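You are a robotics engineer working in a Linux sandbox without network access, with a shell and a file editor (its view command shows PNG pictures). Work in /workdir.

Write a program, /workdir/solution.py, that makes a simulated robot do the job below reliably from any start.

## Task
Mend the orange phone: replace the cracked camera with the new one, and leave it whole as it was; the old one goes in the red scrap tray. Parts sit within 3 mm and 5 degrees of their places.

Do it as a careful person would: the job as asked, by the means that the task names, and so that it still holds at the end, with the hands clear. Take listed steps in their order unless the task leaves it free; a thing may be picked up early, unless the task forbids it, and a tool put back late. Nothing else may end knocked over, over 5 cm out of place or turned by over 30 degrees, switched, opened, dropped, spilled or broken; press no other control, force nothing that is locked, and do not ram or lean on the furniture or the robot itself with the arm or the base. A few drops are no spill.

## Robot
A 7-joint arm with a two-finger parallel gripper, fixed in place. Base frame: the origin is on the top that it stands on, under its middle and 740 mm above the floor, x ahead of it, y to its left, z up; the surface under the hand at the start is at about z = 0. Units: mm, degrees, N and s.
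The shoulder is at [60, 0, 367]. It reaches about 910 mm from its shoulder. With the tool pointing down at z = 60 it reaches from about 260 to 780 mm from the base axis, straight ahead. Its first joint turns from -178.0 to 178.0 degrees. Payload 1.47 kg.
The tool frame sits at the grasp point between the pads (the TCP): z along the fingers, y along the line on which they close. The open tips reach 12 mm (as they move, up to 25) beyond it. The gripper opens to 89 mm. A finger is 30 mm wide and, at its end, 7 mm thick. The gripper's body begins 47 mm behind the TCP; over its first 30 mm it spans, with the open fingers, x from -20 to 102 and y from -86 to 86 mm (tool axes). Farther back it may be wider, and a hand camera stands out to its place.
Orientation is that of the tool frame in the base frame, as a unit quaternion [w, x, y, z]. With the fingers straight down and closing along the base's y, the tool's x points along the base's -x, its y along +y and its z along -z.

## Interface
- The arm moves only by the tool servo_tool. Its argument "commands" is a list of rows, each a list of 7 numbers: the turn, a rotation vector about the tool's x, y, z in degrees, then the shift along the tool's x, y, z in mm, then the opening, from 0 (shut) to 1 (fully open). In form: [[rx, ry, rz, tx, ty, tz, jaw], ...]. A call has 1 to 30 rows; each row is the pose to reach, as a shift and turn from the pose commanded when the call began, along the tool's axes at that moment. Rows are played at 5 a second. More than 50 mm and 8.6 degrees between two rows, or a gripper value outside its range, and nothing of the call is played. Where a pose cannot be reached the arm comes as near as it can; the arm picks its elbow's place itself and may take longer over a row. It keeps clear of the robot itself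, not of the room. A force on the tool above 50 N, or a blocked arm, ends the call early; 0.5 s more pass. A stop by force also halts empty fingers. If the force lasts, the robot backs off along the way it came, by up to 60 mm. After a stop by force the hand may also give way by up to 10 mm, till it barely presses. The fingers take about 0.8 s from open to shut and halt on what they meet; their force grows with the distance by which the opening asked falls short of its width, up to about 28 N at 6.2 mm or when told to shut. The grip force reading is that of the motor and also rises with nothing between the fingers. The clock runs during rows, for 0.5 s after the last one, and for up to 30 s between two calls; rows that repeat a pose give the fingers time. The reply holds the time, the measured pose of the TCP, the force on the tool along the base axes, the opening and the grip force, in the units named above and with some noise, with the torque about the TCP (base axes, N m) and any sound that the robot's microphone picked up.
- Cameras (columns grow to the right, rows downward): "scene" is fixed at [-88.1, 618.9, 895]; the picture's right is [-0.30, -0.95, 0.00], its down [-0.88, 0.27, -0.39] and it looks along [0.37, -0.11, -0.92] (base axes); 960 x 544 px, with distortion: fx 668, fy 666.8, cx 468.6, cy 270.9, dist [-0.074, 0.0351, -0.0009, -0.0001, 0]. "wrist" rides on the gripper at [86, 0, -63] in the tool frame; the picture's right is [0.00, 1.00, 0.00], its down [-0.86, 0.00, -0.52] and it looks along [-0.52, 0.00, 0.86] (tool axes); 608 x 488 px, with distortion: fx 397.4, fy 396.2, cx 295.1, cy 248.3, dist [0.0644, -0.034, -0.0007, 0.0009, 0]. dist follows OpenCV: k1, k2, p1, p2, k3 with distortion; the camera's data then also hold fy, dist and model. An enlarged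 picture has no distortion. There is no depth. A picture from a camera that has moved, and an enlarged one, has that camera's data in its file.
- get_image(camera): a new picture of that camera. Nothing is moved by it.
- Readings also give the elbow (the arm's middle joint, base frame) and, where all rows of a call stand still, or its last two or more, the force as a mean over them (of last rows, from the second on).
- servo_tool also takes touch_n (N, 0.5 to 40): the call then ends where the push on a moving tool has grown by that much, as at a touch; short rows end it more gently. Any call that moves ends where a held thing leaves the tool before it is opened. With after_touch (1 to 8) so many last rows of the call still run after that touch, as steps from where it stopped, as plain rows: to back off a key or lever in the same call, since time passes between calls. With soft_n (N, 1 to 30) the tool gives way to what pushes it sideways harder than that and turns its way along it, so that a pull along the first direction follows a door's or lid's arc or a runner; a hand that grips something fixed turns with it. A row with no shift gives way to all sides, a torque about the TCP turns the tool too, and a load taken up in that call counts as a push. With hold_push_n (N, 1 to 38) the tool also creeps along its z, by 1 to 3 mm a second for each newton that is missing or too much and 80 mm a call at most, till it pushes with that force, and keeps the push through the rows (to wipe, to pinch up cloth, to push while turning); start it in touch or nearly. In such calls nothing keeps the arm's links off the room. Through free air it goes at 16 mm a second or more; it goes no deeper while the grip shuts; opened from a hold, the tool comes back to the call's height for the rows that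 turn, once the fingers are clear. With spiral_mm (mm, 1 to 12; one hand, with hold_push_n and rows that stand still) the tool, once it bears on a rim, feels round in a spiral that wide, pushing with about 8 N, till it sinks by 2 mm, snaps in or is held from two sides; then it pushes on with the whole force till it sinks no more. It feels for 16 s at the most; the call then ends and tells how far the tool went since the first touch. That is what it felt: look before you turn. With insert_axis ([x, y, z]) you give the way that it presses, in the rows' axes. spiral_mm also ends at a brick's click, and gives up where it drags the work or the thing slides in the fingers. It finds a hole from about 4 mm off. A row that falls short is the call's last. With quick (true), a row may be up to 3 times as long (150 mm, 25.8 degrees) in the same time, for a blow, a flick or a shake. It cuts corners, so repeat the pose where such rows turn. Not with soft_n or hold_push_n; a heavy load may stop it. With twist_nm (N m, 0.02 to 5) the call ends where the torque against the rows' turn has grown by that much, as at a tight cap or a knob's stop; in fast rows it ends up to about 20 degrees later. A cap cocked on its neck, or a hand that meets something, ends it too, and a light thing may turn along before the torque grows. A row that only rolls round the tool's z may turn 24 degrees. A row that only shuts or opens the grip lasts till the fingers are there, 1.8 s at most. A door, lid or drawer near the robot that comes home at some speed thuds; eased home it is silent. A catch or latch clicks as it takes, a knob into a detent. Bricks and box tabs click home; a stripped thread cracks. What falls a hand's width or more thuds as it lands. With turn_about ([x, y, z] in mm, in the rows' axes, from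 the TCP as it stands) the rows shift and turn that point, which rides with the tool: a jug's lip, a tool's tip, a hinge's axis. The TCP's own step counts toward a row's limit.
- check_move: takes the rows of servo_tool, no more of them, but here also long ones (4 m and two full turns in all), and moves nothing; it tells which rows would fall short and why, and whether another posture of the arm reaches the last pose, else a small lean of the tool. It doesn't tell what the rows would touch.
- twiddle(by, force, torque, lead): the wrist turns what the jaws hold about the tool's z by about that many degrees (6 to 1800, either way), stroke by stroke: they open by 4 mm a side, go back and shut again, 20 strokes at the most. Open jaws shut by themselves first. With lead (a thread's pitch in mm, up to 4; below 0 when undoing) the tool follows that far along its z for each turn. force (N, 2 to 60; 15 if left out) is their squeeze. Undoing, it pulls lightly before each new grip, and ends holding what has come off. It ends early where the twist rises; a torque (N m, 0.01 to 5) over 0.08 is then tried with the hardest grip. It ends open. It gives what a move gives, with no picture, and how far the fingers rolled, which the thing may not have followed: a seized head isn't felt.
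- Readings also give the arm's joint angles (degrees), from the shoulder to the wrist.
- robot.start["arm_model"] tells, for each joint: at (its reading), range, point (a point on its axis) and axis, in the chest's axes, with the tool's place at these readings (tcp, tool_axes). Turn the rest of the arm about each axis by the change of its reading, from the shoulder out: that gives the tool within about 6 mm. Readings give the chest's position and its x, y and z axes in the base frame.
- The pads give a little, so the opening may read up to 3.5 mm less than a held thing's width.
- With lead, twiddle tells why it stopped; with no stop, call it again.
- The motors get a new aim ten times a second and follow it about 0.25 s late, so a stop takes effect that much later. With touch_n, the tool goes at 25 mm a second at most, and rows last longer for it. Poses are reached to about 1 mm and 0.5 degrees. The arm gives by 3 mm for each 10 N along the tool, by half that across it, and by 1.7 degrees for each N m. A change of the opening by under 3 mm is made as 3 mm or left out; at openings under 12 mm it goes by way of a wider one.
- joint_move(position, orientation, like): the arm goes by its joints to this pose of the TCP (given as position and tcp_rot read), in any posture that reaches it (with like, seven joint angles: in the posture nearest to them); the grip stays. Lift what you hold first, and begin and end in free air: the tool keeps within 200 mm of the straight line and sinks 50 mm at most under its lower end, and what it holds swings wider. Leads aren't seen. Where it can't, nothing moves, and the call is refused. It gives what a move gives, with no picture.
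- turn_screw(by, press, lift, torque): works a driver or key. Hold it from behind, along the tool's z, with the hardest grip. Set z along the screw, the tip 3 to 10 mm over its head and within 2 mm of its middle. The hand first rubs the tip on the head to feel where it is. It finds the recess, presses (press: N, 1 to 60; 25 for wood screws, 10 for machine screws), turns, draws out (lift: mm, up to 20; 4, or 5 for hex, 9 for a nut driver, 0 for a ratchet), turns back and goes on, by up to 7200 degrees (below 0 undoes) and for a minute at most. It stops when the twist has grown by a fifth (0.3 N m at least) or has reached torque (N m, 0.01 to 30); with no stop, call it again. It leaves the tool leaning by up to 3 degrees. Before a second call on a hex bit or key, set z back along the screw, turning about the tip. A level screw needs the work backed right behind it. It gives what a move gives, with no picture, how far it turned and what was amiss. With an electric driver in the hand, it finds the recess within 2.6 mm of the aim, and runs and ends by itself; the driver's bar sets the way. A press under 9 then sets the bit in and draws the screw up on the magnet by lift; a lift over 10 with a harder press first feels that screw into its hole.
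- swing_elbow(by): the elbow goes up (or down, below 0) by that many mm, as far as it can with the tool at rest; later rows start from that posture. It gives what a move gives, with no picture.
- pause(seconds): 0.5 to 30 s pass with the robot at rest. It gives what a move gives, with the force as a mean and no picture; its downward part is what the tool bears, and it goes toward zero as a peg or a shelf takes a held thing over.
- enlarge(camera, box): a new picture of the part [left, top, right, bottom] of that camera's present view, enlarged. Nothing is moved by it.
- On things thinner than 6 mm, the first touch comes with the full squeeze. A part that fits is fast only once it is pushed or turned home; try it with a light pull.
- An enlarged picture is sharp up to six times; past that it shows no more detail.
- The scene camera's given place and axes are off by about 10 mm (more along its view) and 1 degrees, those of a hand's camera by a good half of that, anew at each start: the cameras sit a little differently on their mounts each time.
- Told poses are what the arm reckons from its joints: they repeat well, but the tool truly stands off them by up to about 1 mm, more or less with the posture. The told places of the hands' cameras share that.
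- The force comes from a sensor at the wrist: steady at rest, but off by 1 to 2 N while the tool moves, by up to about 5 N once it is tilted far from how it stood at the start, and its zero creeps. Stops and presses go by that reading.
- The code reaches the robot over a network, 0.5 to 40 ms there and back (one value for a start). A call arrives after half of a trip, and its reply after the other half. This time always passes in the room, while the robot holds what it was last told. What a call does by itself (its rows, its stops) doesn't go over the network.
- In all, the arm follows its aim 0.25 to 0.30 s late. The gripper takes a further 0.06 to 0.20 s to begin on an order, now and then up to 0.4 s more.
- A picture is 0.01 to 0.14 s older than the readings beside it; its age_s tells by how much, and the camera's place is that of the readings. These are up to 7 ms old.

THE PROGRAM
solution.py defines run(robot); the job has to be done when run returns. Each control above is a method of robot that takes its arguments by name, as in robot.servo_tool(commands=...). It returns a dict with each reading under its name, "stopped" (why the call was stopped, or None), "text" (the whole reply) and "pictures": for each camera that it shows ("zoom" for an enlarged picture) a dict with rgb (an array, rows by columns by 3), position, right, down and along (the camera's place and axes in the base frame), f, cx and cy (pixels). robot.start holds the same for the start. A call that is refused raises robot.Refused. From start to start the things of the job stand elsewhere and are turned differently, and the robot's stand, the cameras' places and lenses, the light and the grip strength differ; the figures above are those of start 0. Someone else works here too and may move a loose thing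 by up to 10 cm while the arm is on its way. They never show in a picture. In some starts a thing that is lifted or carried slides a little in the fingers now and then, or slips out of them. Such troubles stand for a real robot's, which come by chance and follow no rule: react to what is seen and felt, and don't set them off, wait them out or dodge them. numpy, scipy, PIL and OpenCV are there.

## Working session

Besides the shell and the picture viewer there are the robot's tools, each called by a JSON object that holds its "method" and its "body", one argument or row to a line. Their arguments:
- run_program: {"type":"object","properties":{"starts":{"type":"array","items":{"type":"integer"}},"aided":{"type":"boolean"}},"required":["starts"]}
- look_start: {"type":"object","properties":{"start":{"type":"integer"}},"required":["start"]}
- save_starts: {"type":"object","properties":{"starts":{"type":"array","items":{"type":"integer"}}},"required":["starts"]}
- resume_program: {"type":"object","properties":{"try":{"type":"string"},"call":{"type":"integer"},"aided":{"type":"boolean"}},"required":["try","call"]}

Start 0 reads:
time_s: 0.0
position: [8.6, 393.8, 276.1]
tcp_rot: [0.0, 0.0, 1.0, 0.0]
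contact_force: [0.0, 0.0, 0.0]
ft_torque: [0.0, 0.0, 0.0]
width: 88.8
gripper_force: 0.0
joint angles: [90.8, -10.2, 6.5, 136.7, 1.4, 53.5, -83.7]
elbow: [53.9, -1.0, 664.9]
chest position: [-0.1, 0.1, 367.0]
chest axes: [[1.0, 0.0004, 0.0], [-0.0004, 1.0, 0.0], [0.0, 0.0, 1.0]]
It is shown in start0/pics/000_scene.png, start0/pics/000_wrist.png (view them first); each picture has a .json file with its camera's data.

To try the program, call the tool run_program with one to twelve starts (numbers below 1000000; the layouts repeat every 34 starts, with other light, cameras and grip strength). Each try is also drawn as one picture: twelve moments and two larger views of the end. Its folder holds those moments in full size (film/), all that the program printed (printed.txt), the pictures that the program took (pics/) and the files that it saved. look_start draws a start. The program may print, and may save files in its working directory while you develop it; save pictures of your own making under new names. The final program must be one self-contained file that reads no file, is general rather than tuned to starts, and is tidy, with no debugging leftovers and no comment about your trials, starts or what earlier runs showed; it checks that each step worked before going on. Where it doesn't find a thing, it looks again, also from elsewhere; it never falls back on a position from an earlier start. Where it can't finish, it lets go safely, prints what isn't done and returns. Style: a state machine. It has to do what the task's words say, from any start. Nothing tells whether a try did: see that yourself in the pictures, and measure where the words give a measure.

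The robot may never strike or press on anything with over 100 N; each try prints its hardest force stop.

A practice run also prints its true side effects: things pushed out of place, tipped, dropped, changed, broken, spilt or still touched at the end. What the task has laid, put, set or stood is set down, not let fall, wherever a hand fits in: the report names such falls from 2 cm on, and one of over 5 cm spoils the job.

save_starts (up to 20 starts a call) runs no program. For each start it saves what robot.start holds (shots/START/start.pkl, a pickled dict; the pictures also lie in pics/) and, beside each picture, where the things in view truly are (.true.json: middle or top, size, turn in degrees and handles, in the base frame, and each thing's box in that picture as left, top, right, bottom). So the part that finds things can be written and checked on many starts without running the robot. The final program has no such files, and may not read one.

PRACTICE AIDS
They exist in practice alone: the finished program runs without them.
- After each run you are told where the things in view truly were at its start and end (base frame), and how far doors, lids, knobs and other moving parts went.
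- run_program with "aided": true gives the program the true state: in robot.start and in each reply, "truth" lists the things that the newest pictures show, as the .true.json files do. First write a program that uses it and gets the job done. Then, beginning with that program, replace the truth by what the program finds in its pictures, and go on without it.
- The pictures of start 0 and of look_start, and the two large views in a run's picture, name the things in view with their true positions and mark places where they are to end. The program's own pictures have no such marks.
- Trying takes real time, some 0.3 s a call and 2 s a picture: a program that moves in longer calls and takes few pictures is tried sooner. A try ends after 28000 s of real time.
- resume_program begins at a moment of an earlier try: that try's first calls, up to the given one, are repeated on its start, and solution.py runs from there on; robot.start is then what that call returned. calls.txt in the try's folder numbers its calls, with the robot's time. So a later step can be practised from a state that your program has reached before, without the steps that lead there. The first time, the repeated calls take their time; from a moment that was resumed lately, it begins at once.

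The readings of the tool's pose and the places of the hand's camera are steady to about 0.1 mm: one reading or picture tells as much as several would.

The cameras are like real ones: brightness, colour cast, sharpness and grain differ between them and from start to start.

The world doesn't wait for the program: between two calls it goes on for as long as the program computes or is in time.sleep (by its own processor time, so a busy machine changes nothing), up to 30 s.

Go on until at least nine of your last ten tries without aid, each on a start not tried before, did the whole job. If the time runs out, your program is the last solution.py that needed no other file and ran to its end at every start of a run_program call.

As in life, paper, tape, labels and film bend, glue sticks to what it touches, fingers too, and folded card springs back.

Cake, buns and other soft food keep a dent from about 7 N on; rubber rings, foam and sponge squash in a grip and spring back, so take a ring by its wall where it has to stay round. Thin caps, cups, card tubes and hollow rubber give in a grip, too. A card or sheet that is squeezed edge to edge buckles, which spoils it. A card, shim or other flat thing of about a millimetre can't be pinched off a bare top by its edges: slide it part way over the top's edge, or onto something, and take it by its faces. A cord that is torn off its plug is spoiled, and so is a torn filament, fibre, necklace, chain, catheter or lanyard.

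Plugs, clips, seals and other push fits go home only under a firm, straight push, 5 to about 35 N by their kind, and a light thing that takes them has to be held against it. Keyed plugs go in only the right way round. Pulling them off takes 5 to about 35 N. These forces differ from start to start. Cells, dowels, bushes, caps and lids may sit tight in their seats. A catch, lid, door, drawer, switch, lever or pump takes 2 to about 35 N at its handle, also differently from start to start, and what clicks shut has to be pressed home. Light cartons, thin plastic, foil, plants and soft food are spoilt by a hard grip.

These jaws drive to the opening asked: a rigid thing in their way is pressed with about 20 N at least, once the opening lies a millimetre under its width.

```bash
cd /workdir; ls -laR . | head -50; cat start0/pics/*.json; nproc; python3 -V
```

```text
.:
total 16
drwxr-xr-x  4 agent agent 4096 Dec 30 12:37 .
drwxr-xr-x 22 root  root  4096 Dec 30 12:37 ..
drwxr-xr-x  2 agent agent 4096 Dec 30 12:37 pics
drwxr-xr-x  3 agent agent 4096 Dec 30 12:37 start0

./pics:
total 8
drwxr-xr-x 2 agent agent 4096 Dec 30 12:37 .
drwxr-xr-x 4 agent agent 4096 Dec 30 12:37 ..

./start0:
total 12
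drwxr-xr-x 3 agent agent 4096 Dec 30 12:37 .
drwxr-xr-x 4 agent agent 4096 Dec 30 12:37 ..
drwxr-xr-x 2 agent agent 4096 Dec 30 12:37 pics

./start0/pics:
total 996
drwxr-xr-x 2 agent agent   4096 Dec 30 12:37 .
drwxr-xr-x 3 agent agent   4096 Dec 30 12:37 ..
-rw-r--r-- 1 agent agent    275 Jan  1  1970 000_scene.json
-rw-r--r-- 1 agent agent 695184 Jan  1  1970 000_scene.png
-rw-r--r-- 1 agent agent    267 Jan  1  1970 000_wrist.json
-rw-r--r-- 1 agent agent 304743 Jan  1  1970 000_wrist.png
{"position": [-88.1, 618.9, 895.0], "right": [-0.2968, -0.9549, 0.0], "down": [-0.8809, 0.2738, -0.3861], "along": [0.3687, -0.1146, -0.9224], "f": 668.0, "cx": 468.6, "cy": 270.9, "fy": 666.8, "dist": [-0.074, 0.0351, -0.0009, -0.0001, 0], "model": "radial", "age_s": 0.113}{"position": [-78.1, 393.5, 338.0], "right": [-0.0008, 1.0, -0.0004], "down": [0.8559, 0.0008, 0.5172], "along": [0.5172, 0.0, -0.8559], "f": 397.4, "cx": 295.1, "cy": 248.3, "fy": 396.2, "dist": [0.0644, -0.034, -0.0007, 0.0009, 0], "model": "radial", "age_s": 0.14}2
Python 3.13.15
```

View /workdir/start0/pics/000_scene.png

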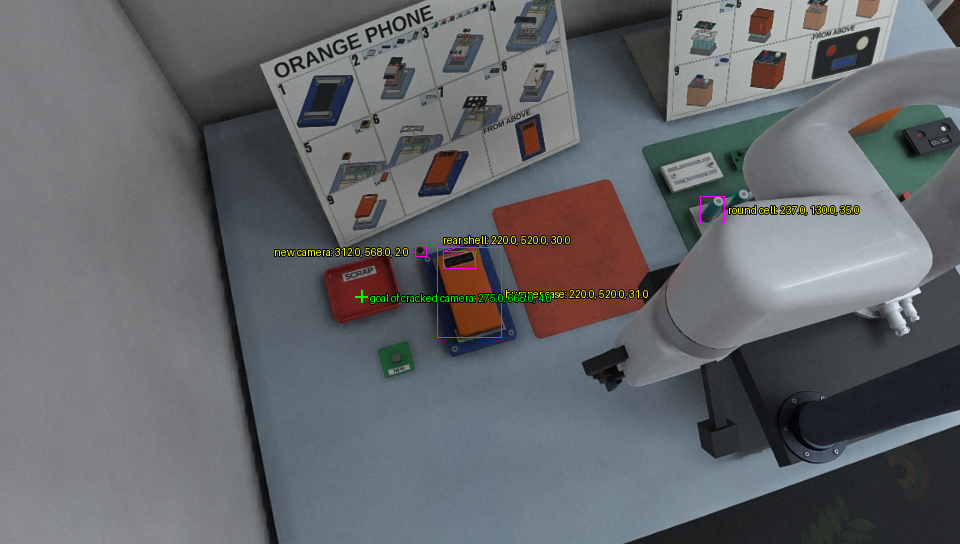

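View /workdir/start0/pics/000_wrist.png

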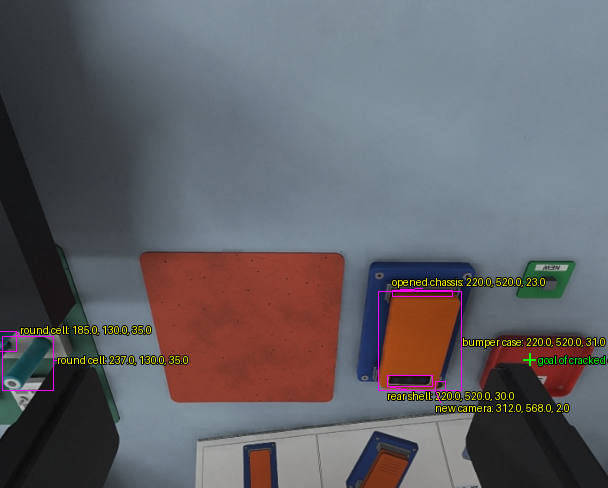

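{"method": "save_starts", "body": {
  "starts": [0,1,2,3,4,5,6,7,8,9,10,11,12,13,14,15,16,17,18,19]
}}

```text
shots/0: start.pkl, pics/000_scene.true.json, pics/000_wrist.true.json
shots/1: start.pkl, pics/000_scene.true.json, pics/000_wrist.true.json
shots/2: start.pkl, pics/000_scene.true.json, pics/000_wrist.true.json
shots/3: start.pkl, pics/000_scene.true.json, pics/000_wrist.true.json
shots/4: start.pkl, pics/000_scene.true.json, pics/000_wrist.true.json
shots/5: start.pkl, pics/000_scene.true.json, pics/000_wrist.true.json
shots/6: start.pkl, pics/000_scene.true.json, pics/000_wrist.true.json
shots/7: start.pkl, pics/000_scene.true.json, pics/000_wrist.true.json
shots/8: start.pkl, pics/000_scene.true.json, pics/000_wrist.true.json
shots/9: start.pkl, pics/000_scene.true.json, pics/000_wrist.true.json
shots/10: start.pkl, pics/000_scene.true.json, pics/000_wrist.true.json
shots/11: start.pkl, pics/000_scene.true.json, pics/000_wrist.true.json
shots/12: start.pkl, pics/000_scene.true.json, pics/000_wrist.true.json
shots/13: start.pkl, pics/000_scene.true.json, pics/000_wrist.true.json
shots/14: start.pkl, pics/000_scene.true.json, pics/000_wrist.true.json
shots/15: start.pkl, pics/000_scene.true.json, pics/000_wrist.true.json
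shots/16: start.pkl, pics/000_scene.true.json, pics/000_wrist.true.json
shots/17: start.pkl, pics/000_scene.true.json, pics/000_wrist.true.json
shots/18: start.pkl, pics/000_scene.true.json, pics/000_wrist.true.json
shots/19: start.pkl, pics/000_scene.true.json, pics/000_wrist.true.json
```

```bash
cd /workdir; ls -R shots | head -30; cat shots/0/pics/*scene*.true.json; echo; cat shots/0/pics/*wrist*.true.json
```

```text
shots:
0
1
10
11
12
13
14
15
16
17
18
19
2
3
4
5
6
7
8
9

shots/0:
pics
start.pkl

shots/0/pics:
000_scene.json
000_scene.png
000_scene.true.json
{"time_s": 0.0, "things": [{"name": "opened chassis", "centre": [220.0, 520.0, 23.0], "size": [58.0, 121.0, 6.0], "yaw": -90.0, "tilt": 0, "foot_top_z": [20.0, 27.0]}, {"name": "rear shell", "centre": [220.0, 520.0, 30.0], "size": [58.0, 121.0, 11.0], "yaw": -90.0, "tilt": 0, "foot_top_z": [24.0, 35.0], "box": [443, 251, 475, 268]}, {"name": "new camera", "centre": [312.0, 568.0, 2.0], "size": [13.0, 13.0, 5.0], "yaw": 46.0, "tilt": 0, "foot_top_z": [0.0, 5.0], "box": [415, 245, 426, 256]}, {"name": "bumper case", "centre": [220.0, 520.0, 31.0], "size": [62.0, 125.0, 11.0], "yaw": -90.0, "tilt": 0, "foot_top_z": [25.0, 37.0], "box": [437, 247, 501, 337]}, {"name": "red scrap tray", "top": [275.0, 665.0, 4.0], "size": [92.0, 76.0], "yaw": -90.0}, {"name": "round cell", "centre": [185.0, 130.0, 35.0], "size": [18.0, 18.0, 65.0], "yaw": -90.0, "tilt": 0, "foot_top_z": [2.0, 67.0]}, {"name": "round cell", "centre": [237.0, 130.0, 35.0], "size": [18.0, 18.0, 65.0], "yaw": -40.0, "tilt": 0, "foot_top_z": [2.0, 67.0], "box": [700, 196, 724, 223]}]}
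{"time_s": 0.0, "things": [{"name": "opened chassis", "centre": [220.0, 520.0, 23.0], "size": [58.0, 121.0, 6.0], "yaw": -90.0, "tilt": 0, "foot_top_z": [20.0, 27.0], "box": [392, 290, 452, 296]}, {"name": "rear shell", "centre": [220.0, 520.0, 30.0], "size": [58.0, 121.0, 11.0], "yaw": -90.0, "tilt": 0, "foot_top_z": [24.0, 35.0], "box": [387, 375, 432, 386]}, {"name": "new camera", "centre": [312.0, 568.0, 2.0], "size": [13.0, 13.0, 5.0], "yaw": 46.0, "tilt": 0, "foot_top_z": [0.0, 5.0], "box": [435, 381, 445, 390]}, {"name": "bumper case", "centre": [220.0, 520.0, 31.0], "size": [62.0, 125.0, 11.0], "yaw": -90.0, "tilt": 0, "foot_top_z": [25.0, 37.0], "box": [378, 291, 461, 390]}, {"name": "red scrap tray", "top": [275.0, 665.0, 4.0], "size": [92.0, 76.0], "yaw": -90.0}, {"name": "round cell", "centre": [185.0, 130.0, 35.0], "size": [18.0, 18.0, 65.0], "yaw": -90.0, "tilt": 0, "foot_top_z": [2.0, 67.0], "box": [-19, 331, 16, 351]}, {"name": "round cell", "centre": [237.0, 130.0, 35.0], "size": [18.0, 18.0, 65.0], "yaw": -40.0, "tilt": 0, "foot_top_z": [2.0, 67.0], "box": [2, 336, 53, 390]}]}
```

```bash
cd /workdir; python3 -c "
import pickle,json
d=pickle.load(open('shots/0/start.pkl','rb'))
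for k,v in d.items():
    if k=='pictures':
        for c,p in v.items(): print(c,{a:(b.shape if a=='rgb' else b) for a,b in p.items()})
    else: print(k,v)
for s in range(20):
    d=pickle.load(open(f'shots/{s}/start.pkl','rb'))
    print(s,d['position'],d['tcp_rot'],d['pictures']['scene']['position'])
    T={}
    for c in ['scene','wrist']:
        for t in json.load(open(f'shots/{s}/pics/000_{c}.true.json'))['things']:
            T[t['name']]=t
    for n,t in T.items(): print('    ',n,t.get('centre',t.get('top')),t['size'],t['yaw'],t.get('foot_top_z'))
"
python3 -c "
from PIL import Image
for k in range(2):
  im=Image.new('RGB',(1920,544*3))
  for i in range(6):
    im.paste(Image.open(f'/workdir/shots/{k*6+i}/pics/000_scene.png'),((i%2)*960,(i//2)*544))
  im.save(f'/tmp/m{k}.png')
"
```

```text
stopped None
text time_s: 0.0
position: [8.6, 393.8, 276.1]
tcp_rot: [0.0, 0.0, 1.0, 0.0]
contact_force: [0.0, 0.0, 0.0]
ft_torque: [0.0, 0.0, 0.0]
width: 88.8
gripper_force: 0.0
joint angles: [90.8, -10.2, 6.5, 136.7, 1.4, 53.5, -83.7]
elbow: [53.9, -1.0, 664.9]
chest position: [-0.1, 0.1, 367.0]
chest axes: [[1.0, 0.0004, 0.0], [-0.0004, 1.0, 0.0], [0.0, 0.0, 1.0]]
time_s 0.0
position [8.6, 393.8, 276.1]
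tcp_rot [0.0, 0.0, 1.0, 0.0]
contact_force [0.0, 0.0, 0.0]
ft_torque [0.0, 0.0, 0.0]
width 88.8
gripper_force 0.0
joint angles [90.8, -10.2, 6.5, 136.7, 1.4, 53.5, -83.7]
elbow [53.9, -1.0, 664.9]
chest position [-0.1, 0.1, 367.0]
chest axes [[1.0, 0.0004, 0.0], [-0.0004, 1.0, 0.0], [0.0, 0.0, 1.0]]
scene {'position': array([-88.1, 618.9, 895. ]), 'right': array([-0.2968, -0.9549,  0.    ]), 'down': array([-0.8809,  0.2738, -0.3861]), 'along': array([ 0.3687, -0.1146, -0.9224]), 'f': 668.0, 'cx': 468.6, 'cy': 270.9, 'fy': 666.8, 'dist': array([-0.074 ,  0.0351, -0.0009, -0.0001,  0.    ]), 'model': 'radial', 'age_s': 0.113, 'rgb': (544, 960, 3)}
wrist {'position': array([-78.1, 393.5, 338. ]), 'right': array([-8.e-04,  1.e+00, -4.e-04]), 'down': array([8.559e-01, 8.000e-04, 5.172e-01]), 'along': array([ 0.5172,  0.    , -0.8559]), 'f': 397.4, 'cx': 295.1, 'cy': 248.3, 'fy': 396.2, 'dist': array([ 0.0644, -0.034 , -0.0007,  0.0009,  0.    ]), 'model': 'radial', 'age_s': 0.14, 'rgb': (488, 608, 3)}
arm_model {'at': [90.77, -10.24, 6.46, 136.73, 1.43, 53.47, -83.74], 'range': [[-175.0, 175.0], [-116.0, 118.0], [-175.0, 175.0], [-3.0, 181.0], [-175.0, 175.0], [-95.0, 178.0], [-175.0, 175.0]], 'point': [[60.0, 0.0, 0.0], [60.0, 0.0, 0.0], [60.7, -52.1, 288.4], [54.1, -0.8, 297.6], [17.0, 318.3, 155.9], [17.0, 318.3, 155.9], [8.7, 393.8, 58.9]], 'axis': [[0.0, 0.0, 1.0], [-0.9999, -0.0135, 0.0], [0.0024, -0.1778, 0.9841], [-0.9921, -0.1241, -0.02], [-0.0879, 0.7986, -0.5954], [-0.994, -0.1094, 0.0001], [-0.0001, -0.0002, -1.0]], 'slides': [False, False, False, False, False, False, False], 'tcp': [8.7, 393.8, -90.9], 'tool_axes': [[-1.0, -0.0003, 0.0001], [-0.0003, 1.0, -0.0002], [-0.0001, -0.0002, -1.0]]}
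0 [8.6, 393.8, 276.1] [0.0, 0.0, 1.0, 0.0] [-88.1 618.9 895. ]
     opened chassis [220.0, 520.0, 23.0] [58.0, 121.0, 6.0] -90.0 [20.0, 27.0]
     rear shell [220.0, 520.0, 30.0] [58.0, 121.0, 11.0] -90.0 [24.0, 35.0]
     new camera [312.0, 568.0, 2.0] [13.0, 13.0, 5.0] 46.0 [0.0, 5.0]
     bumper case [220.0, 520.0, 31.0] [62.0, 125.0, 11.0] -90.0 [25.0, 37.0]
     red scrap tray [275.0, 665.0, 4.0] [92.0, 76.0] -90.0 None
     round cell [237.0, 130.0, 35.0] [18.0, 18.0, 65.0] -40.0 [2.0, 67.0]
1 [454.3, 90.5, 339.6] [0.0, 0.0, 1.0, 0.0] [737.6 -20.1 910.4]
     opened chassis [520.0, -220.0, 23.0] [58.0, 121.0, 6.0] -180.0 [20.0, 27.0]
     rear shell [520.0, -220.0, 30.0] [58.0, 121.0, 11.0] -180.0 [24.0, 35.0]
     new camera [495.0, -96.0, 2.0] [13.0, 13.0, 5.0] 107.0 [0.0, 5.0]
     bumper case [520.0, -220.0, 31.0] [62.0, 125.0, 11.0] -180.0 [25.0, 37.0]
     red scrap tray [626.0, -317.0, 4.0] [92.0, 76.0] -126.0 None
2 [431.9, -164.7, 305.2] [-0.001, 0.0, 1.0, 0.001] [236.9 220.1 937.2]
     opened chassis [488.0, 106.0, 23.0] [58.0, 121.0, 6.0] -135.0 [20.0, 27.0]
     rear shell [488.0, 106.0, 30.0] [58.0, 121.0, 11.0] -135.0 [24.0, 35.0]
     new camera [438.0, 228.0, 2.0] [13.0, 13.0, 5.0] -2.0 [0.0, 5.0]
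     bumper case [488.0, 106.0, 31.0] [62.0, 125.0, 11.0] -135.0 [25.0, 37.0]
     red scrap tray [629.0, 170.0, 4.0] [92.0, 76.0] -135.0 None
     contact plate [274.0, -245.0, 19.0] [89.0, 47.0, 18.0] -133.0 [10.0, 29.0]
     round cell [98.0, -234.0, 35.0] [18.0, 18.0, 65.0] 165.0 [2.0, 67.0]
     repair leaflet [719.0, -24.0, 133.0] [420.0, 193.0, 265.0] -135.0 [0.0, 265.0]
     charger board [192.0, -327.0, 19.0] [78.0, 36.0, 13.0] -137.0 [12.0, 25.0]
3 [456.7, -77.8, 337.5] [-0.001, -0.002, 1.0, -0.001] [252.9 314.  892.4]
     opened chassis [488.0, 106.0, 23.0] [58.0, 121.0, 6.0] -135.0 [20.0, 27.0]
     rear shell [488.0, 106.0, 30.0] [58.0, 121.0, 11.0] -135.0 [24.0, 35.0]
     new camera [436.0, 2.0, 4.0] [13.0, 13.0, 5.0] -103.0 [2.0, 7.0]
     bumper case [488.0, 106.0, 31.0] [62.0, 125.0, 11.0] -135.0 [25.0, 37.0]
     red scrap tray [594.0, 18.0, 4.0] [92.0, 76.0] -123.0 None
     repair leaflet [685.0, -119.0, 133.0] [420.0, 193.0, 265.0] -135.0 [0.0, 265.0]
     scrap tray [594.0, 18.0, 8.0] [100.0, 85.0, 16.0] -123.0 [0.0, 16.0]
4 [224.3, -420.0, 258.3] [0.0, 0.001, 1.0, 0.0] [606.1  79.7 979. ]
     opened chassis [520.0, -220.0, 23.0] [58.0, 121.0, 6.0] -180.0 [20.0, 27.0]
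     rear shell [520.0, -220.0, 30.0] [58.0, 121.0, 11.0] -180.0 [24.0, 35.0]
     new camera [542.0, -55.0, 2.0] [13.0, 13.0, 5.0] -163.0 [0.0, 5.0]
     bumper case [520.0, -220.0, 31.0] [62.0, 125.0, 11.0] -180.0 [25.0, 37.0]
     red scrap tray [638.0, -73.0, 4.0] [92.0, 76.0] -86.0 None
     contact plate [120.0, -317.0, 19.0] [89.0, 47.0, 18.0] -178.0 [10.0, 29.0]
     round cell [4.0, -185.0, 35.0] [18.0, 18.0, 65.0] 120.0 [2.0, 67.0]
     charger board [5.0, -317.0, 19.0] [78.0, 36.0, 13.0] 178.0 [12.0, 25.0]
     power bank leaflet [-95.0, -519.0, 133.0] [420.0, 193.0, 265.0] 180.0 [0.0, 265.0]
5 [262.8, 328.4, 318.0] [-0.001, 0.0, 1.0, -0.001] [ 201.8  336.2 1313.6]
     opened chassis [559.0, 177.0, 23.0] [58.0, 121.0, 6.0] -135.0 [20.0, 27.0]
     rear shell [559.0, 177.0, 30.0] [58.0, 121.0, 11.0] -135.0 [24.0, 35.0]
     new camera [632.0, 242.0, 2.0] [13.0, 13.0, 5.0] -48.0 [0.0, 5.0]
     bumper case [559.0, 177.0, 31.0] [62.0, 125.0, 11.0] -135.0 [25.0, 37.0]
     red scrap tray [463.0, 298.0, 4.0] [92.0, 76.0] -66.0 None
     scrap tray [463.0, 298.0, 8.0] [100.0, 85.0, 16.0] -66.0 [0.0, 16.0]
6 [187.5, -361.4, 250.5] [0.0, 0.0, 1.0, 0.0] [440.3 127.6 908.3]
     opened chassis [520.0, -220.0, 23.0] [58.0, 121.0, 6.0] -180.0 [20.0, 27.0]
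     rear shell [520.0, -220.0, 30.0] [58.0, 121.0, 11.0] -180.0 [24.0, 35.0]
     new camera [631.0, -77.0, 2.0] [13.0, 13.0, 5.0] -33.0 [0.0, 5.0]
     bumper case [520.0, -220.0, 31.0] [62.0, 125.0, 11.0] -180.0 [25.0, 37.0]
     red scrap tray [666.0, -249.0, 4.0] [92.0, 76.0] 163.0 None
     contact plate [120.0, -317.0, 19.0] [89.0, 47.0, 18.0] -178.0 [10.0, 29.0]
     round cell [4.0, -185.0, 35.0] [18.0, 18.0, 65.0] 120.0 [2.0, 67.0]
     charger board [5.0, -317.0, 19.0] [78.0, 36.0, 13.0] 178.0 [12.0, 25.0]
     power bank leaflet [-95.0, -519.0, 133.0] [420.0, 193.0, 265.0] 180.0 [0.0, 265.0]
7 [182.1, -380.0, 315.6] [0.0, -0.001, 1.0, 0.0] [ 581.  -362.4  931. ]
     opened chassis [283.0, -594.0, 23.0] [58.0, 121.0, 6.0] 135.0 [20.0, 27.0]
     rear shell [283.0, -594.0, 30.0] [58.0, 121.0, 11.0] 135.0 [24.0, 35.0]
     new camera [181.0, -719.0, 2.0] [13.0, 13.0, 5.0] -11.0 [0.0, 5.0]
     bumper case [283.0, -594.0, 31.0] [62.0, 125.0, 11.0] 135.0 [25.0, 37.0]
     red scrap tray [392.0, -509.0, 4.0] [92.0, 76.0] -54.0 None
     round cell [-94.0, -241.0, 35.0] [18.0, 18.0, 65.0] 125.0 [2.0, 67.0]
     scrap tray [392.0, -509.0, 8.0] [100.0, 85.0, 16.0] -54.0 [0.0, 16.0]
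8 [258.7, 286.6, 256.0] [0.0, 0.0, 1.0, -0.001] [249.5 201.9 890.8]
     opened chassis [559.0, 177.0, 23.0] [58.0, 121.0, 6.0] -135.0 [20.0, 27.0]
     rear shell [559.0, 177.0, 30.0] [58.0, 121.0, 11.0] -135.0 [24.0, 35.0]
     new camera [513.0, 311.0, 2.0] [13.0, 13.0, 5.0] -56.0 [0.0, 5.0]
     bumper case [559.0, 177.0, 31.0] [62.0, 125.0, 11.0] -135.0 [25.0, 37.0]
     red scrap tray [465.0, 114.0, 6.0] [92.0, 76.0] 144.0 None
     scrap tray [465.0, 114.0, 10.0] [100.0, 85.0, 16.0] 144.0 [2.0, 18.0]
     round cell [258.0, -74.0, 35.0] [18.0, 18.0, 65.0] -135.0 [2.0, 67.0]
9 [457.3, -74.6, 284.6] [0.0, -0.001, 1.0, 0.0] [409.7 394.4 926.4]
     opened chassis [594.0, 212.0, 23.0] [58.0, 121.0, 6.0] -135.0 [20.0, 27.0]
     rear shell [594.0, 212.0, 30.0] [58.0, 121.0, 11.0] -135.0 [24.0, 35.0]
     new camera [541.0, 386.0, 2.0] [13.0, 13.0, 5.0] -170.0 [0.0, 5.0]
     bumper case [594.0, 212.0, 31.0] [62.0, 125.0, 11.0] -135.0 [25.0, 37.0]
     red scrap tray [479.0, 163.0, 6.0] [92.0, 76.0] 178.0 None
     round cell [204.0, -128.0, 35.0] [18.0, 18.0, 65.0] 165.0 [2.0, 67.0]
     contact plate [380.0, -139.0, 19.0] [89.0, 47.0, 18.0] -133.0 [10.0, 29.0]
     charger board [298.0, -221.0, 19.0] [78.0, 36.0, 13.0] -137.0 [12.0, 25.0]
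     scrap tray [479.0, 163.0, 10.0] [100.0, 85.0, 16.0] 178.0 [2.0, 18.0]
10 [456.9, 73.9, 295.9] [0.0, 0.0, 1.0, 0.0] [565.8 469.1 911.6]
     opened chassis [559.0, 177.0, 23.0] [58.0, 121.0, 6.0] -135.0 [20.0, 27.0]
     rear shell [559.0, 177.0, 30.0] [58.0, 121.0, 11.0] -135.0 [24.0, 35.0]
     new camera [456.0, 242.0, 2.0] [13.0, 13.0, 5.0] -83.0 [0.0, 5.0]
     bumper case [559.0, 177.0, 31.0] [62.0, 125.0, 11.0] -135.0 [25.0, 37.0]
     red scrap tray [666.0, 211.0, 4.0] [92.0, 76.0] -135.0 None
     round cell [199.0, -134.0, 35.0] [18.0, 18.0, 65.0] 65.0 [2.0, 67.0]
     scrap tray [666.0, 211.0, 8.0] [100.0, 85.0, 16.0] -135.0 [0.0, 16.0]
     contact plate [344.0, -175.0, 19.0] [89.0, 47.0, 18.0] -133.0 [10.0, 29.0]
     repair leaflet [804.0, -3.0, 133.0] [420.0, 193.0, 265.0] -135.0 [0.0, 265.0]
11 [458.4, 69.7, 294.1] [0.001, -0.001, 1.0, -0.003] [346.3 365.3 919.9]
     rear shell [417.0, 106.0, 30.0] [58.0, 121.0, 11.0] -135.0 [24.0, 35.0]
     new camera [566.0, 45.0, 2.0] [13.0, 13.0, 5.0] -32.0 [0.0, 5.0]
     bumper case [417.0, 106.0, 31.0] [62.0, 125.0, 11.0] -135.0 [25.0, 37.0]
     red scrap tray [544.0, 213.0, 4.0] [92.0, 76.0] -126.0 None
     repair leaflet [628.0, -83.0, 133.0] [420.0, 193.0, 265.0] -135.0 [0.0, 265.0]
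     scrap tray [544.0, 213.0, 8.0] [100.0, 85.0, 16.0] -126.0 [0.0, 16.0]
12 [495.4, -106.7, 258.5] [0.001, -0.001, 1.0, 0.0] [253.9 382.  916.1]
     opened chassis [594.0, 212.0, 23.0] [58.0, 121.0, 6.0] -135.0 [20.0, 27.0]
     rear shell [594.0, 212.0, 30.0] [58.0, 121.0, 11.0] -135.0 [24.0, 35.0]
     new camera [659.0, 271.0, 2.0] [13.0, 13.0, 5.0] -11.0 [0.0, 5.0]
     bumper case [594.0, 212.0, 31.0] [62.0, 125.0, 11.0] -135.0 [25.0, 37.0]
     red scrap tray [702.0, 405.0, 4.0] [92.0, 76.0] -104.0 None
     contact plate [380.0, -139.0, 19.0] [89.0, 47.0, 18.0] -133.0 [10.0, 29.0]
     round cell [204.0, -128.0, 35.0] [18.0, 18.0, 65.0] 165.0 [2.0, 67.0]
     repair leaflet [731.0, -38.0, 133.0] [420.0, 193.0, 265.0] -140.0 [0.0, 265.0]
     charger board [298.0, -221.0, 19.0] [78.0, 36.0, 13.0] -137.0 [12.0, 25.0]
13 [316.7, -380.9, 323.8] [0.0, -0.002, 1.0, -0.001] [ 568.1 -359.9  926.9]
     opened chassis [354.0, -594.0, 23.0] [58.0, 121.0, 6.0] 135.0 [20.0, 27.0]
     rear shell [354.0, -594.0, 30.0] [58.0, 121.0, 11.0] 135.0 [24.0, 35.0]
     new camera [283.0, -583.0, 7.0] [13.0, 13.0, 5.0] 157.0 [0.0, 14.0]
     bumper case [354.0, -594.0, 31.0] [62.0, 125.0, 11.0] 135.0 [25.0, 37.0]
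     red scrap tray [450.0, -500.0, 4.0] [92.0, 76.0] 123.0 None
     scrap tray [450.0, -500.0, 8.0] [100.0, 85.0, 16.0] 123.0 [0.0, 16.0]
     round cell [43.0, -234.0, 35.0] [18.0, 18.0, 65.0] -25.0 [2.0, 67.0]
     repair leaflet [159.0, -733.0, 133.0] [420.0, 193.0, 265.0] 142.0 [0.0, 265.0]
14 [437.8, 270.3, 336.0] [0.0, 0.0, 1.0, 0.0] [ -36.4 -150.7  774.6]
     opened chassis [453.0, 71.0, 23.0] [58.0, 121.0, 6.0] -135.0 [20.0, 27.0]
     rear shell [453.0, 71.0, 30.0] [58.0, 121.0, 11.0] -135.0 [24.0, 35.0]
     new camera [424.0, 176.0, 2.0] [13.0, 13.0, 5.0] 52.0 [0.0, 5.0]
     bumper case [453.0, 71.0, 31.0] [62.0, 125.0, 11.0] -135.0 [25.0, 37.0]
     red scrap tray [594.0, 134.0, 4.0] [92.0, 76.0] -135.0 None
     scrap tray [594.0, 134.0, 8.0] [100.0, 85.0, 16.0] -135.0 [0.0, 16.0]
15 [485.3, 222.5, 277.6] [0.0, 0.0, 1.0, 0.0] [ -38.6 -142.6  570.8]
     opened chassis [594.0, 212.0, 23.0] [58.0, 121.0, 6.0] -135.0 [20.0, 27.0]
     rear shell [594.0, 212.0, 30.0] [58.0, 121.0, 11.0] -135.0 [24.0, 35.0]
     new camera [556.0, 119.0, 4.0] [13.0, 13.0, 5.0] -111.0 [2.0, 7.0]
     bumper case [594.0, 212.0, 31.0] [62.0, 125.0, 11.0] -135.0 [25.0, 37.0]
     red scrap tray [699.0, 278.0, 4.0] [92.0, 76.0] -106.0 None
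     scrap tray [699.0, 278.0, 8.0] [100.0, 85.0, 16.0] -106.0 [0.0, 16.0]
     repair leaflet [723.0, -24.0, 133.0] [420.0, 193.0, 265.0] -123.0 [0.0, 265.0]
16 [450.7, 107.5, 273.5] [-0.001, 0.001, 1.0, 0.003] [510.3 436.1 935.6]
     rear shell [523.0, 141.0, 30.0] [58.0, 121.0, 11.0] -135.0 [24.0, 35.0]
     new camera [701.0, 209.0, 2.0] [13.0, 13.0, 5.0] 119.0 [0.0, 5.0]
     bumper case [523.0, 141.0, 31.0] [62.0, 125.0, 11.0] -135.0 [25.0, 37.0]
     red scrap tray [443.0, 286.0, 4.0] [92.0, 76.0] -2.0 None
     scrap tray [443.0, 286.0, 8.0] [100.0, 85.0, 16.0] -2.0 [0.0, 16.0]
     repair leaflet [655.0, -106.0, 133.0] [420.0, 193.0, 265.0] -142.0 [0.0, 265.0]
     round cell [230.0, -176.0, 35.0] [18.0, 18.0, 65.0] 15.0 [2.0, 67.0]
17 [454.3, -88.2, 270.7] [0.001, 0.001, 1.0, 0.0] [273.1 393.9 875.3]
     opened chassis [523.0, 141.0, 23.0] [58.0, 121.0, 6.0] -135.0 [20.0, 27.0]
     rear shell [523.0, 141.0, 30.0] [58.0, 121.0, 11.0] -135.0 [24.0, 35.0]
     new camera [533.0, 38.0, 2.0] [13.0, 13.0, 5.0] 152.0 [0.0, 5.0]
     bumper case [523.0, 141.0, 31.0] [62.0, 125.0, 11.0] -135.0 [25.0, 37.0]
     red scrap tray [637.0, 200.0, 4.0] [92.0, 76.0] 179.0 None
     repair leaflet [676.0, -52.0, 133.0] [420.0, 193.0, 265.0] -132.0 [0.0, 265.0]
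     scrap tray [637.0, 200.0, 8.0] [100.0, 85.0, 16.0] 179.0 [0.0, 16.0]
18 [-21.5, 525.2, 249.9] [0.001, 0.0, 1.0, 0.0] [ 27.6 655.5 920.4]
     opened chassis [220.0, 520.0, 23.0] [58.0, 121.0, 6.0] -90.0 [20.0, 27.0]
     rear shell [220.0, 520.0, 30.0] [58.0, 121.0, 11.0] -90.0 [24.0, 35.0]
     new camera [100.0, 463.0, 2.0] [13.0, 13.0, 5.0] 91.0 [0.0, 5.0]
     bumper case [220.0, 520.0, 31.0] [62.0, 125.0, 11.0] -90.0 [25.0, 37.0]
     red scrap tray [290.0, 642.0, 4.0] [92.0, 76.0] -127.0 None
     scrap tray [290.0, 642.0, 8.0] [100.0, 85.0, 16.0] -127.0 [0.0, 16.0]
19 [462.4, 14.2, 279.5] [0.0, 0.0, 1.0, 0.0] [428.4 377.  946.2]
     opened chassis [594.0, 212.0, 23.0] [58.0, 121.0, 6.0] -135.0 [20.0, 27.0]
     rear shell [594.0, 212.0, 30.0] [58.0, 121.0, 11.0] -135.0 [24.0, 35.0]
     new camera [636.0, 379.0, 2.0] [13.0, 13.0, 5.0] -136.0 [0.0, 5.0]
     bumper case [594.0, 212.0, 31.0] [62.0, 125.0, 11.0] -135.0 [25.0, 37.0]
     red scrap tray [460.0, 279.0, 4.0] [92.0, 76.0] -146.0 None
     round cell [204.0, -128.0, 35.0] [18.0, 18.0, 65.0] 165.0 [2.0, 67.0]
     contact plate [380.0, -139.0, 19.0] [89.0, 47.0, 18.0] -133.0 [10.0, 29.0]
     repair leaflet [776.0, 26.0, 133.0] [420.0, 193.0, 265.0] -130.0 [0.0, 265.0]
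     scrap tray [460.0, 279.0, 8.0] [100.0, 85.0, 16.0] -146.0 [0.0, 16.0]
```

View /tmp/m0.png

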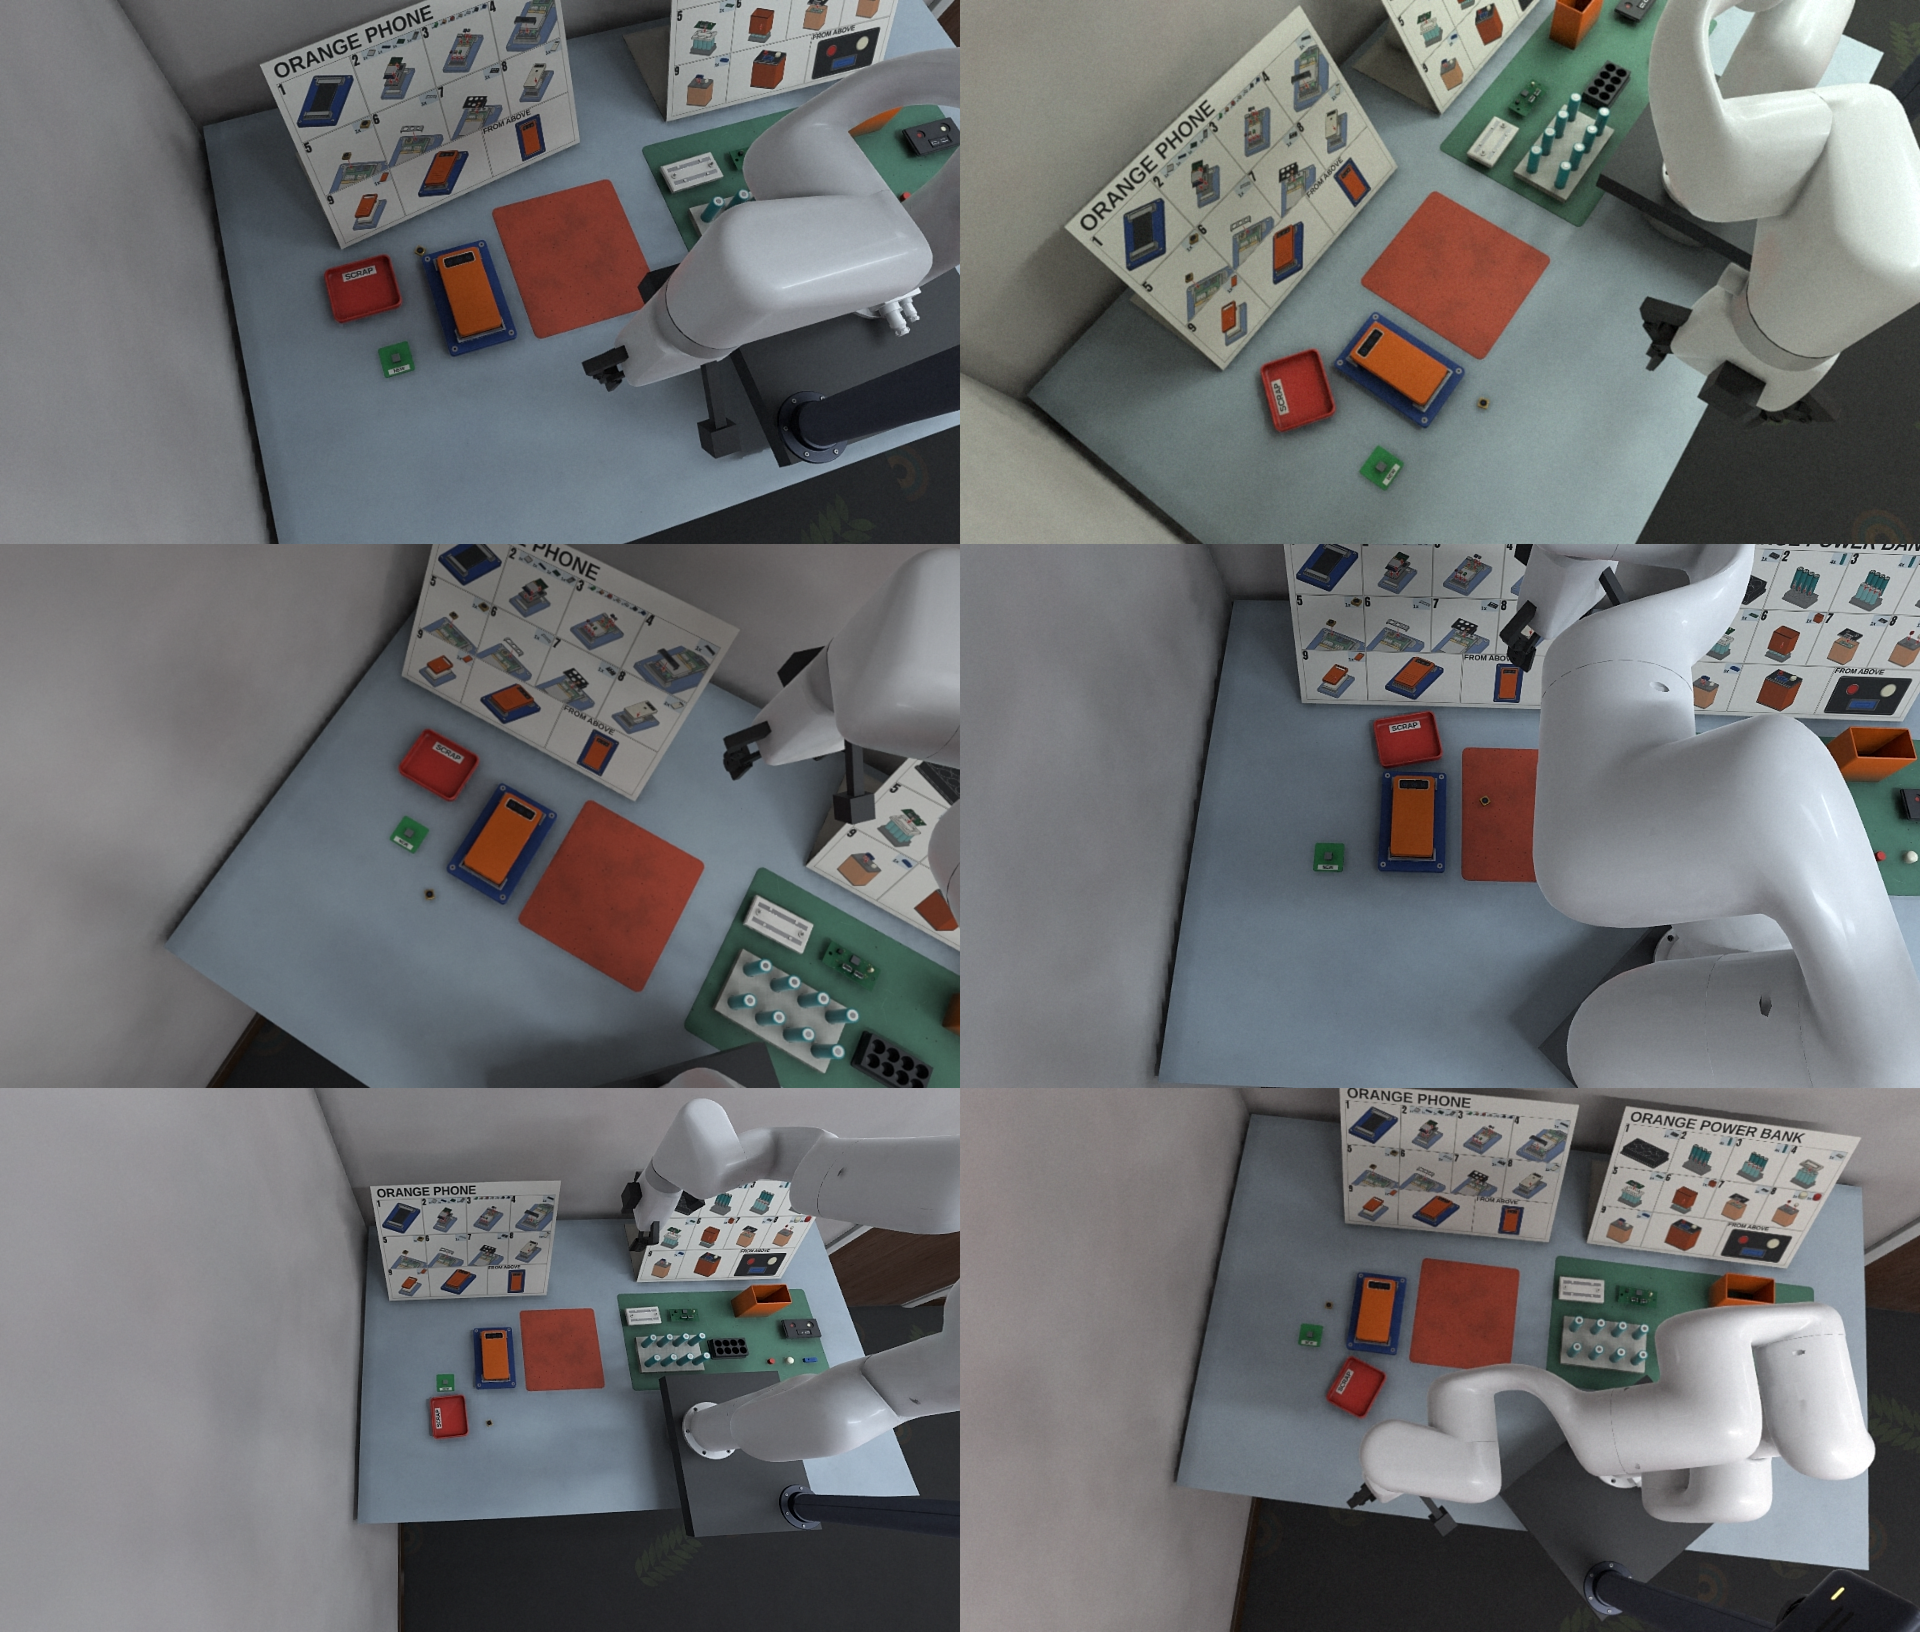

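```bash
mkdir -p /workdir/dev; cd /workdir; cat > dev/lib.py <<'EOF'
import numpy as np, cv2, json, pickle, time
from scipy.spatial.transform import Rotation as Rot

def quat_to_mat(q):
    return Rot.from_quat([q[1], q[2], q[3], q[0]]).as_matrix()
def mat_to_quat(R):
    x, y, z, w = Rot.from_matrix(R).as_quat()
    return [float(w), float(x), float(y), float(z)]
def rz(a):
    return Rot.from_euler('z', a, degrees=True).as_matrix()
def down(yaw, pitch=0.0):
    """Tool pointing down with its x axis along heading yaw."""
    return rz(yaw) @ np.diag([1., -1., -1.]) @ Rot.from_euler('y', pitch, degrees=True).as_matrix()

class Arm:
    def __init__(s, robot):
        s.robot = robot
        s.last = robot.start
        s.p = np.array(robot.start['position'], float)
        s.R = quat_to_mat(robot.start['tcp_rot'])
        s.jaw = min(1.0, robot.start['width'] / 88.8)
    def pos(s): return np.array(s.last['position'], float)
    def rot(s): return quat_to_mat(s.last['tcp_rot'])
    def rows(s, p, R, jaw, step=45., turn=8.):
        dp = s.R.T @ (np.array(p) - s.p)
        rv = Rot.from_matrix(s.R.T @ R).as_rotvec(degrees=True)
        n = int(max(1, np.ceil(np.linalg.norm(dp) / step), np.ceil(np.linalg.norm(rv) / turn)))
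        return [[*map(float, rv * k / n), *map(float, dp * k / n), float(jaw)] for k in range(1, n + 1)]
    def go(s, p=None, R=None, jaw=None, step=45., turn=8., hold=0, **kw):
        p = s.p if p is None else np.array(p, float)
        R = s.R if R is None else R
        jaw = s.jaw if jaw is None else jaw
        while True:
            rows = s.rows(p, R, jaw, step, turn)
            done = len(rows) + hold <= 30
            rows = rows + [rows[-1]] * hold if done else rows[:min(len(rows), 30 - hold)]
            r = s.robot.servo_tool(commands=rows, **kw)
            s.last = r; s.jaw = jaw
            if r['stopped']:
                s.p, s.R = s.pos(), s.rot()
                return r
            s.p = s.p + s.R @ np.array(rows[-1][3:6])
            s.R = s.R @ Rot.from_rotvec(rows[-1][:3], degrees=True).as_matrix()
            if done: return r
def brief(r):
    return ' '.join(f"{k}={r.get(k)}" for k in ['time_s','position','contact_force','ft_torque','width','gripper_force','stopped'])
EOF
cat > dev/e1.py <<'EOF'
def run(robot):
    T={t['name']:t for t in robot.start['truth']} if isinstance(robot.start['truth'],list) else robot.start['truth']
    print(robot.start['truth'])
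    for box in ([260,0,420,130],[400,0,580,110],[290,100,450,250],[400,70,590,210],[400,230,530,360],[370,335,420,385],[400,230,440,270]):
        r=robot.enlarge(camera='scene',box=box)
        print({k:(v.shape if k=='rgb' else v) for k,v in r['pictures']['zoom'].items()})
    a=Arm(robot)
    r=a.go([150,520,200],down(180)); print(r['text']); print(r.keys(), r['pictures'].keys())
    r=robot.get_image(camera='wrist')
    r=a.go([200,520,100],down(180)); print(brief(r))
    r=robot.get_image(camera='wrist')
    for box in ([150,100,450,400],[200,50,400,250],[200,200,400,400]):
        r=robot.enlarge(camera='wrist',box=box)
        print({k:(v.shape if k=='rgb' else v) for k,v in r['pictures']['zoom'].items()})
    r=a.go([220,520,200],down(180)); print(brief(r))
    r=a.go([220,520,200],down(90)); print(brief(r))
    r=a.go([220,520,70],down(90)); print(brief(r))
    r=robot.get_image(camera='wrist')
    for box in ([100,150,300,350],[300,150,500,350]):
        r=robot.enlarge(camera='wrist',box=box)
    r=a.go([220,520,200],down(90)); print(brief(r))
    r=a.go([200,450,250],down(180,-25)); print(brief(r))
    r=robot.get_image(camera='wrist')
    r=a.go([200,450,250],down(180,25)); print(brief(r))
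    r=robot.get_image(camera='wrist')
EOF
cat dev/lib.py dev/e1.py > solution.py
```

```text
(no output)
```

{"method": "run_program", "body": {
  "starts": [0],
  "aided": true
}}

```text
start 0: the program ran to its end; ended at 17 s after 25 calls; force stops 0; side effects: none; picture: runs/002_start0/film.png
truly, at the start (base frame, mm): opened chassis middle [220.0, 520.0, 23.0], turned -90.0 degrees; rear shell middle [220.0, 520.0, 30.0], turned -90.0 degrees; new camera middle [312.0, 568.0, 2.0], turned 46.0 degrees; bumper case middle [220.0, 520.0, 31.0], turned -90.0 degrees; red scrap tray top [275.0, 665.0, 4.0], turned -90.0 degrees; round cell middle [185.0, 130.0, 35.0], turned -90.0 degrees; round cell middle [237.0, 130.0, 35.0], turned -40.0 degrees
truly, at the end (base frame, mm): opened chassis middle [220.0, 520.0, 23.0], turned -90.0 degrees; rear shell middle [220.0, 520.0, 30.0], turned -90.0 degrees; new camera middle [312.0, 568.0, 2.0], turned 46.0 degrees; bumper case middle [220.0, 520.0, 31.0], turned -90.0 degrees; red scrap tray top [275.0, 665.0, 4.0], turned -90.0 degrees; repair leaflet middle [481.0, 493.0, 133.0], turned -79.0 degrees; scrap tray middle [275.0, 665.0, 8.0], turned -90.0 degrees; round cell middle [185.0, 130.0, 35.0], turned -90.0 degrees; round cell middle [237.0, 130.0, 35.0], turned -40.0 degrees; contact plate middle [317.0, 120.0, 19.0], turned -88.0 degrees; round cell middle [185.0, 88.0, 35.0], turned 10.0 degrees; round cell middle [237.0, 88.0, 35.0], turned 60.0 degrees
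'rgb': (544, 960, 3)}
time_s: 2.7
position: [149.4, 519.8, 200.7]
tcp_rot: [0.0, -0.001, 1.0, 0.0]
contact_force: [0.0, 0.1, -0.4]
ft_torque: [-0.02, 0.0, 0.0]
width: 88.8
gripper_force: 0.0
joint angles: [79.9, 19.7, 0.4, 113.4, -0.2, 46.9, -99.7]
elbow: [86.0, 146.0, 624.9]
joints allow a turn about the tool's z of: [280.0, -80.0]
chest position: [-0.1, 0.1, 367.0]
chest axes: [[1.0, 0.0, 0.0], [0.0, 1.0, 0.0], [0.0, 0.0, 1.0]]
dict_keys(['stopped', 'text', 'time_s', 'position', 'tcp_rot', 'contact_force', 'ft_torque', 'width', 'gripper_force', 'joint angles', 'elbow', "joints allow a turn about the tool's z of", 'chest position', 'chest axes', 'truth', 'pictures']) dict_keys([])
time_s=4.0 position=[199.4, 520.0, 100.1] contact_force=[-0.1, 0.2, -0.1] ft_torque=[-0.03, -0.02, 0.0] width=88.8 gripper_force=0.0 stopped=None
{'position': array([112.8, 519.9, 162.3]), 'right': array([-4.e-04,  1.e+00, -6.e-04]), 'down': array([8.560e-01, 6.000e-04, 5.169e-01]), 'along': array([ 5.169e-01, -3.000e-04, -8.560e-01]), 'f': 647.7, 'cx': 296.3, 'cy': 240.2, 'age_s': 0.139, 'rgb': (486, 608, 3)}
{'position': array([112.7, 519.9, 162.4]), 'right': array([-4.e-04,  1.e+00, -4.e-04]), 'down': array([8.56e-01, 6.00e-04, 5.17e-01]), 'along': array([ 5.17e-01, -1.00e-04, -8.56e-01]), 'f': 977.8, 'cx': 292.1, 'cy': 482.1, 'age_s': 0.113, 'rgb': (486, 608, 3)}
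{'position': array([112.7, 519.9, 162.4]), 'right': array([-5.e-04,  1.e+00, -3.e-04]), 'down': array([8.559e-01, 6.000e-04, 5.170e-01]), 'along': array([ 0.517 , -0.    , -0.8559]), 'f': 969.4, 'cx': 292.2, 'cy': 118.0, 'age_s': 0.143, 'rgb': (486, 608, 3)}
time_s=6.1 position=[220.2, 520.4, 199.2] contact_force=[-0.2, 0.1, 0.1] ft_torque=[-0.01, -0.04, 0.0] width=88.8 gripper_force=0.0 stopped=None
time_s=9.1 position=[220.0, 520.0, 199.5] contact_force=[-0.1, 0.2, 0.0] ft_torque=[-0.03, -0.02, 0.01] width=88.8 gripper_force=0.1 stopped=None
time_s=10.2 position=[220.5, 520.5, 69.6] contact_force=[-0.3, 0.3, 0.3] ft_torque=[-0.04, -0.05, 0.0] width=88.8 gripper_force=0.0 stopped=None
time_s=11.6 position=[219.9, 520.3, 199.5] contact_force=[-0.1, 0.1, -0.3] ft_torque=[0.0, -0.01, 0.0] width=88.8 gripper_force=0.1 stopped=None
time_s=14.6 position=[199.6, 450.7, 249.3] contact_force=[-0.1, 0.4, -0.1] ft_torque=[-0.05, -0.04, -0.03] width=88.8 gripper_force=0.0 stopped=None
time_s=16.6 position=[200.1, 450.3, 249.7] contact_force=[0.0, -0.1, -0.5] ft_torque=[0.0, 0.03, 0.0] width=88.8 gripper_force=0.1 stopped=None
```

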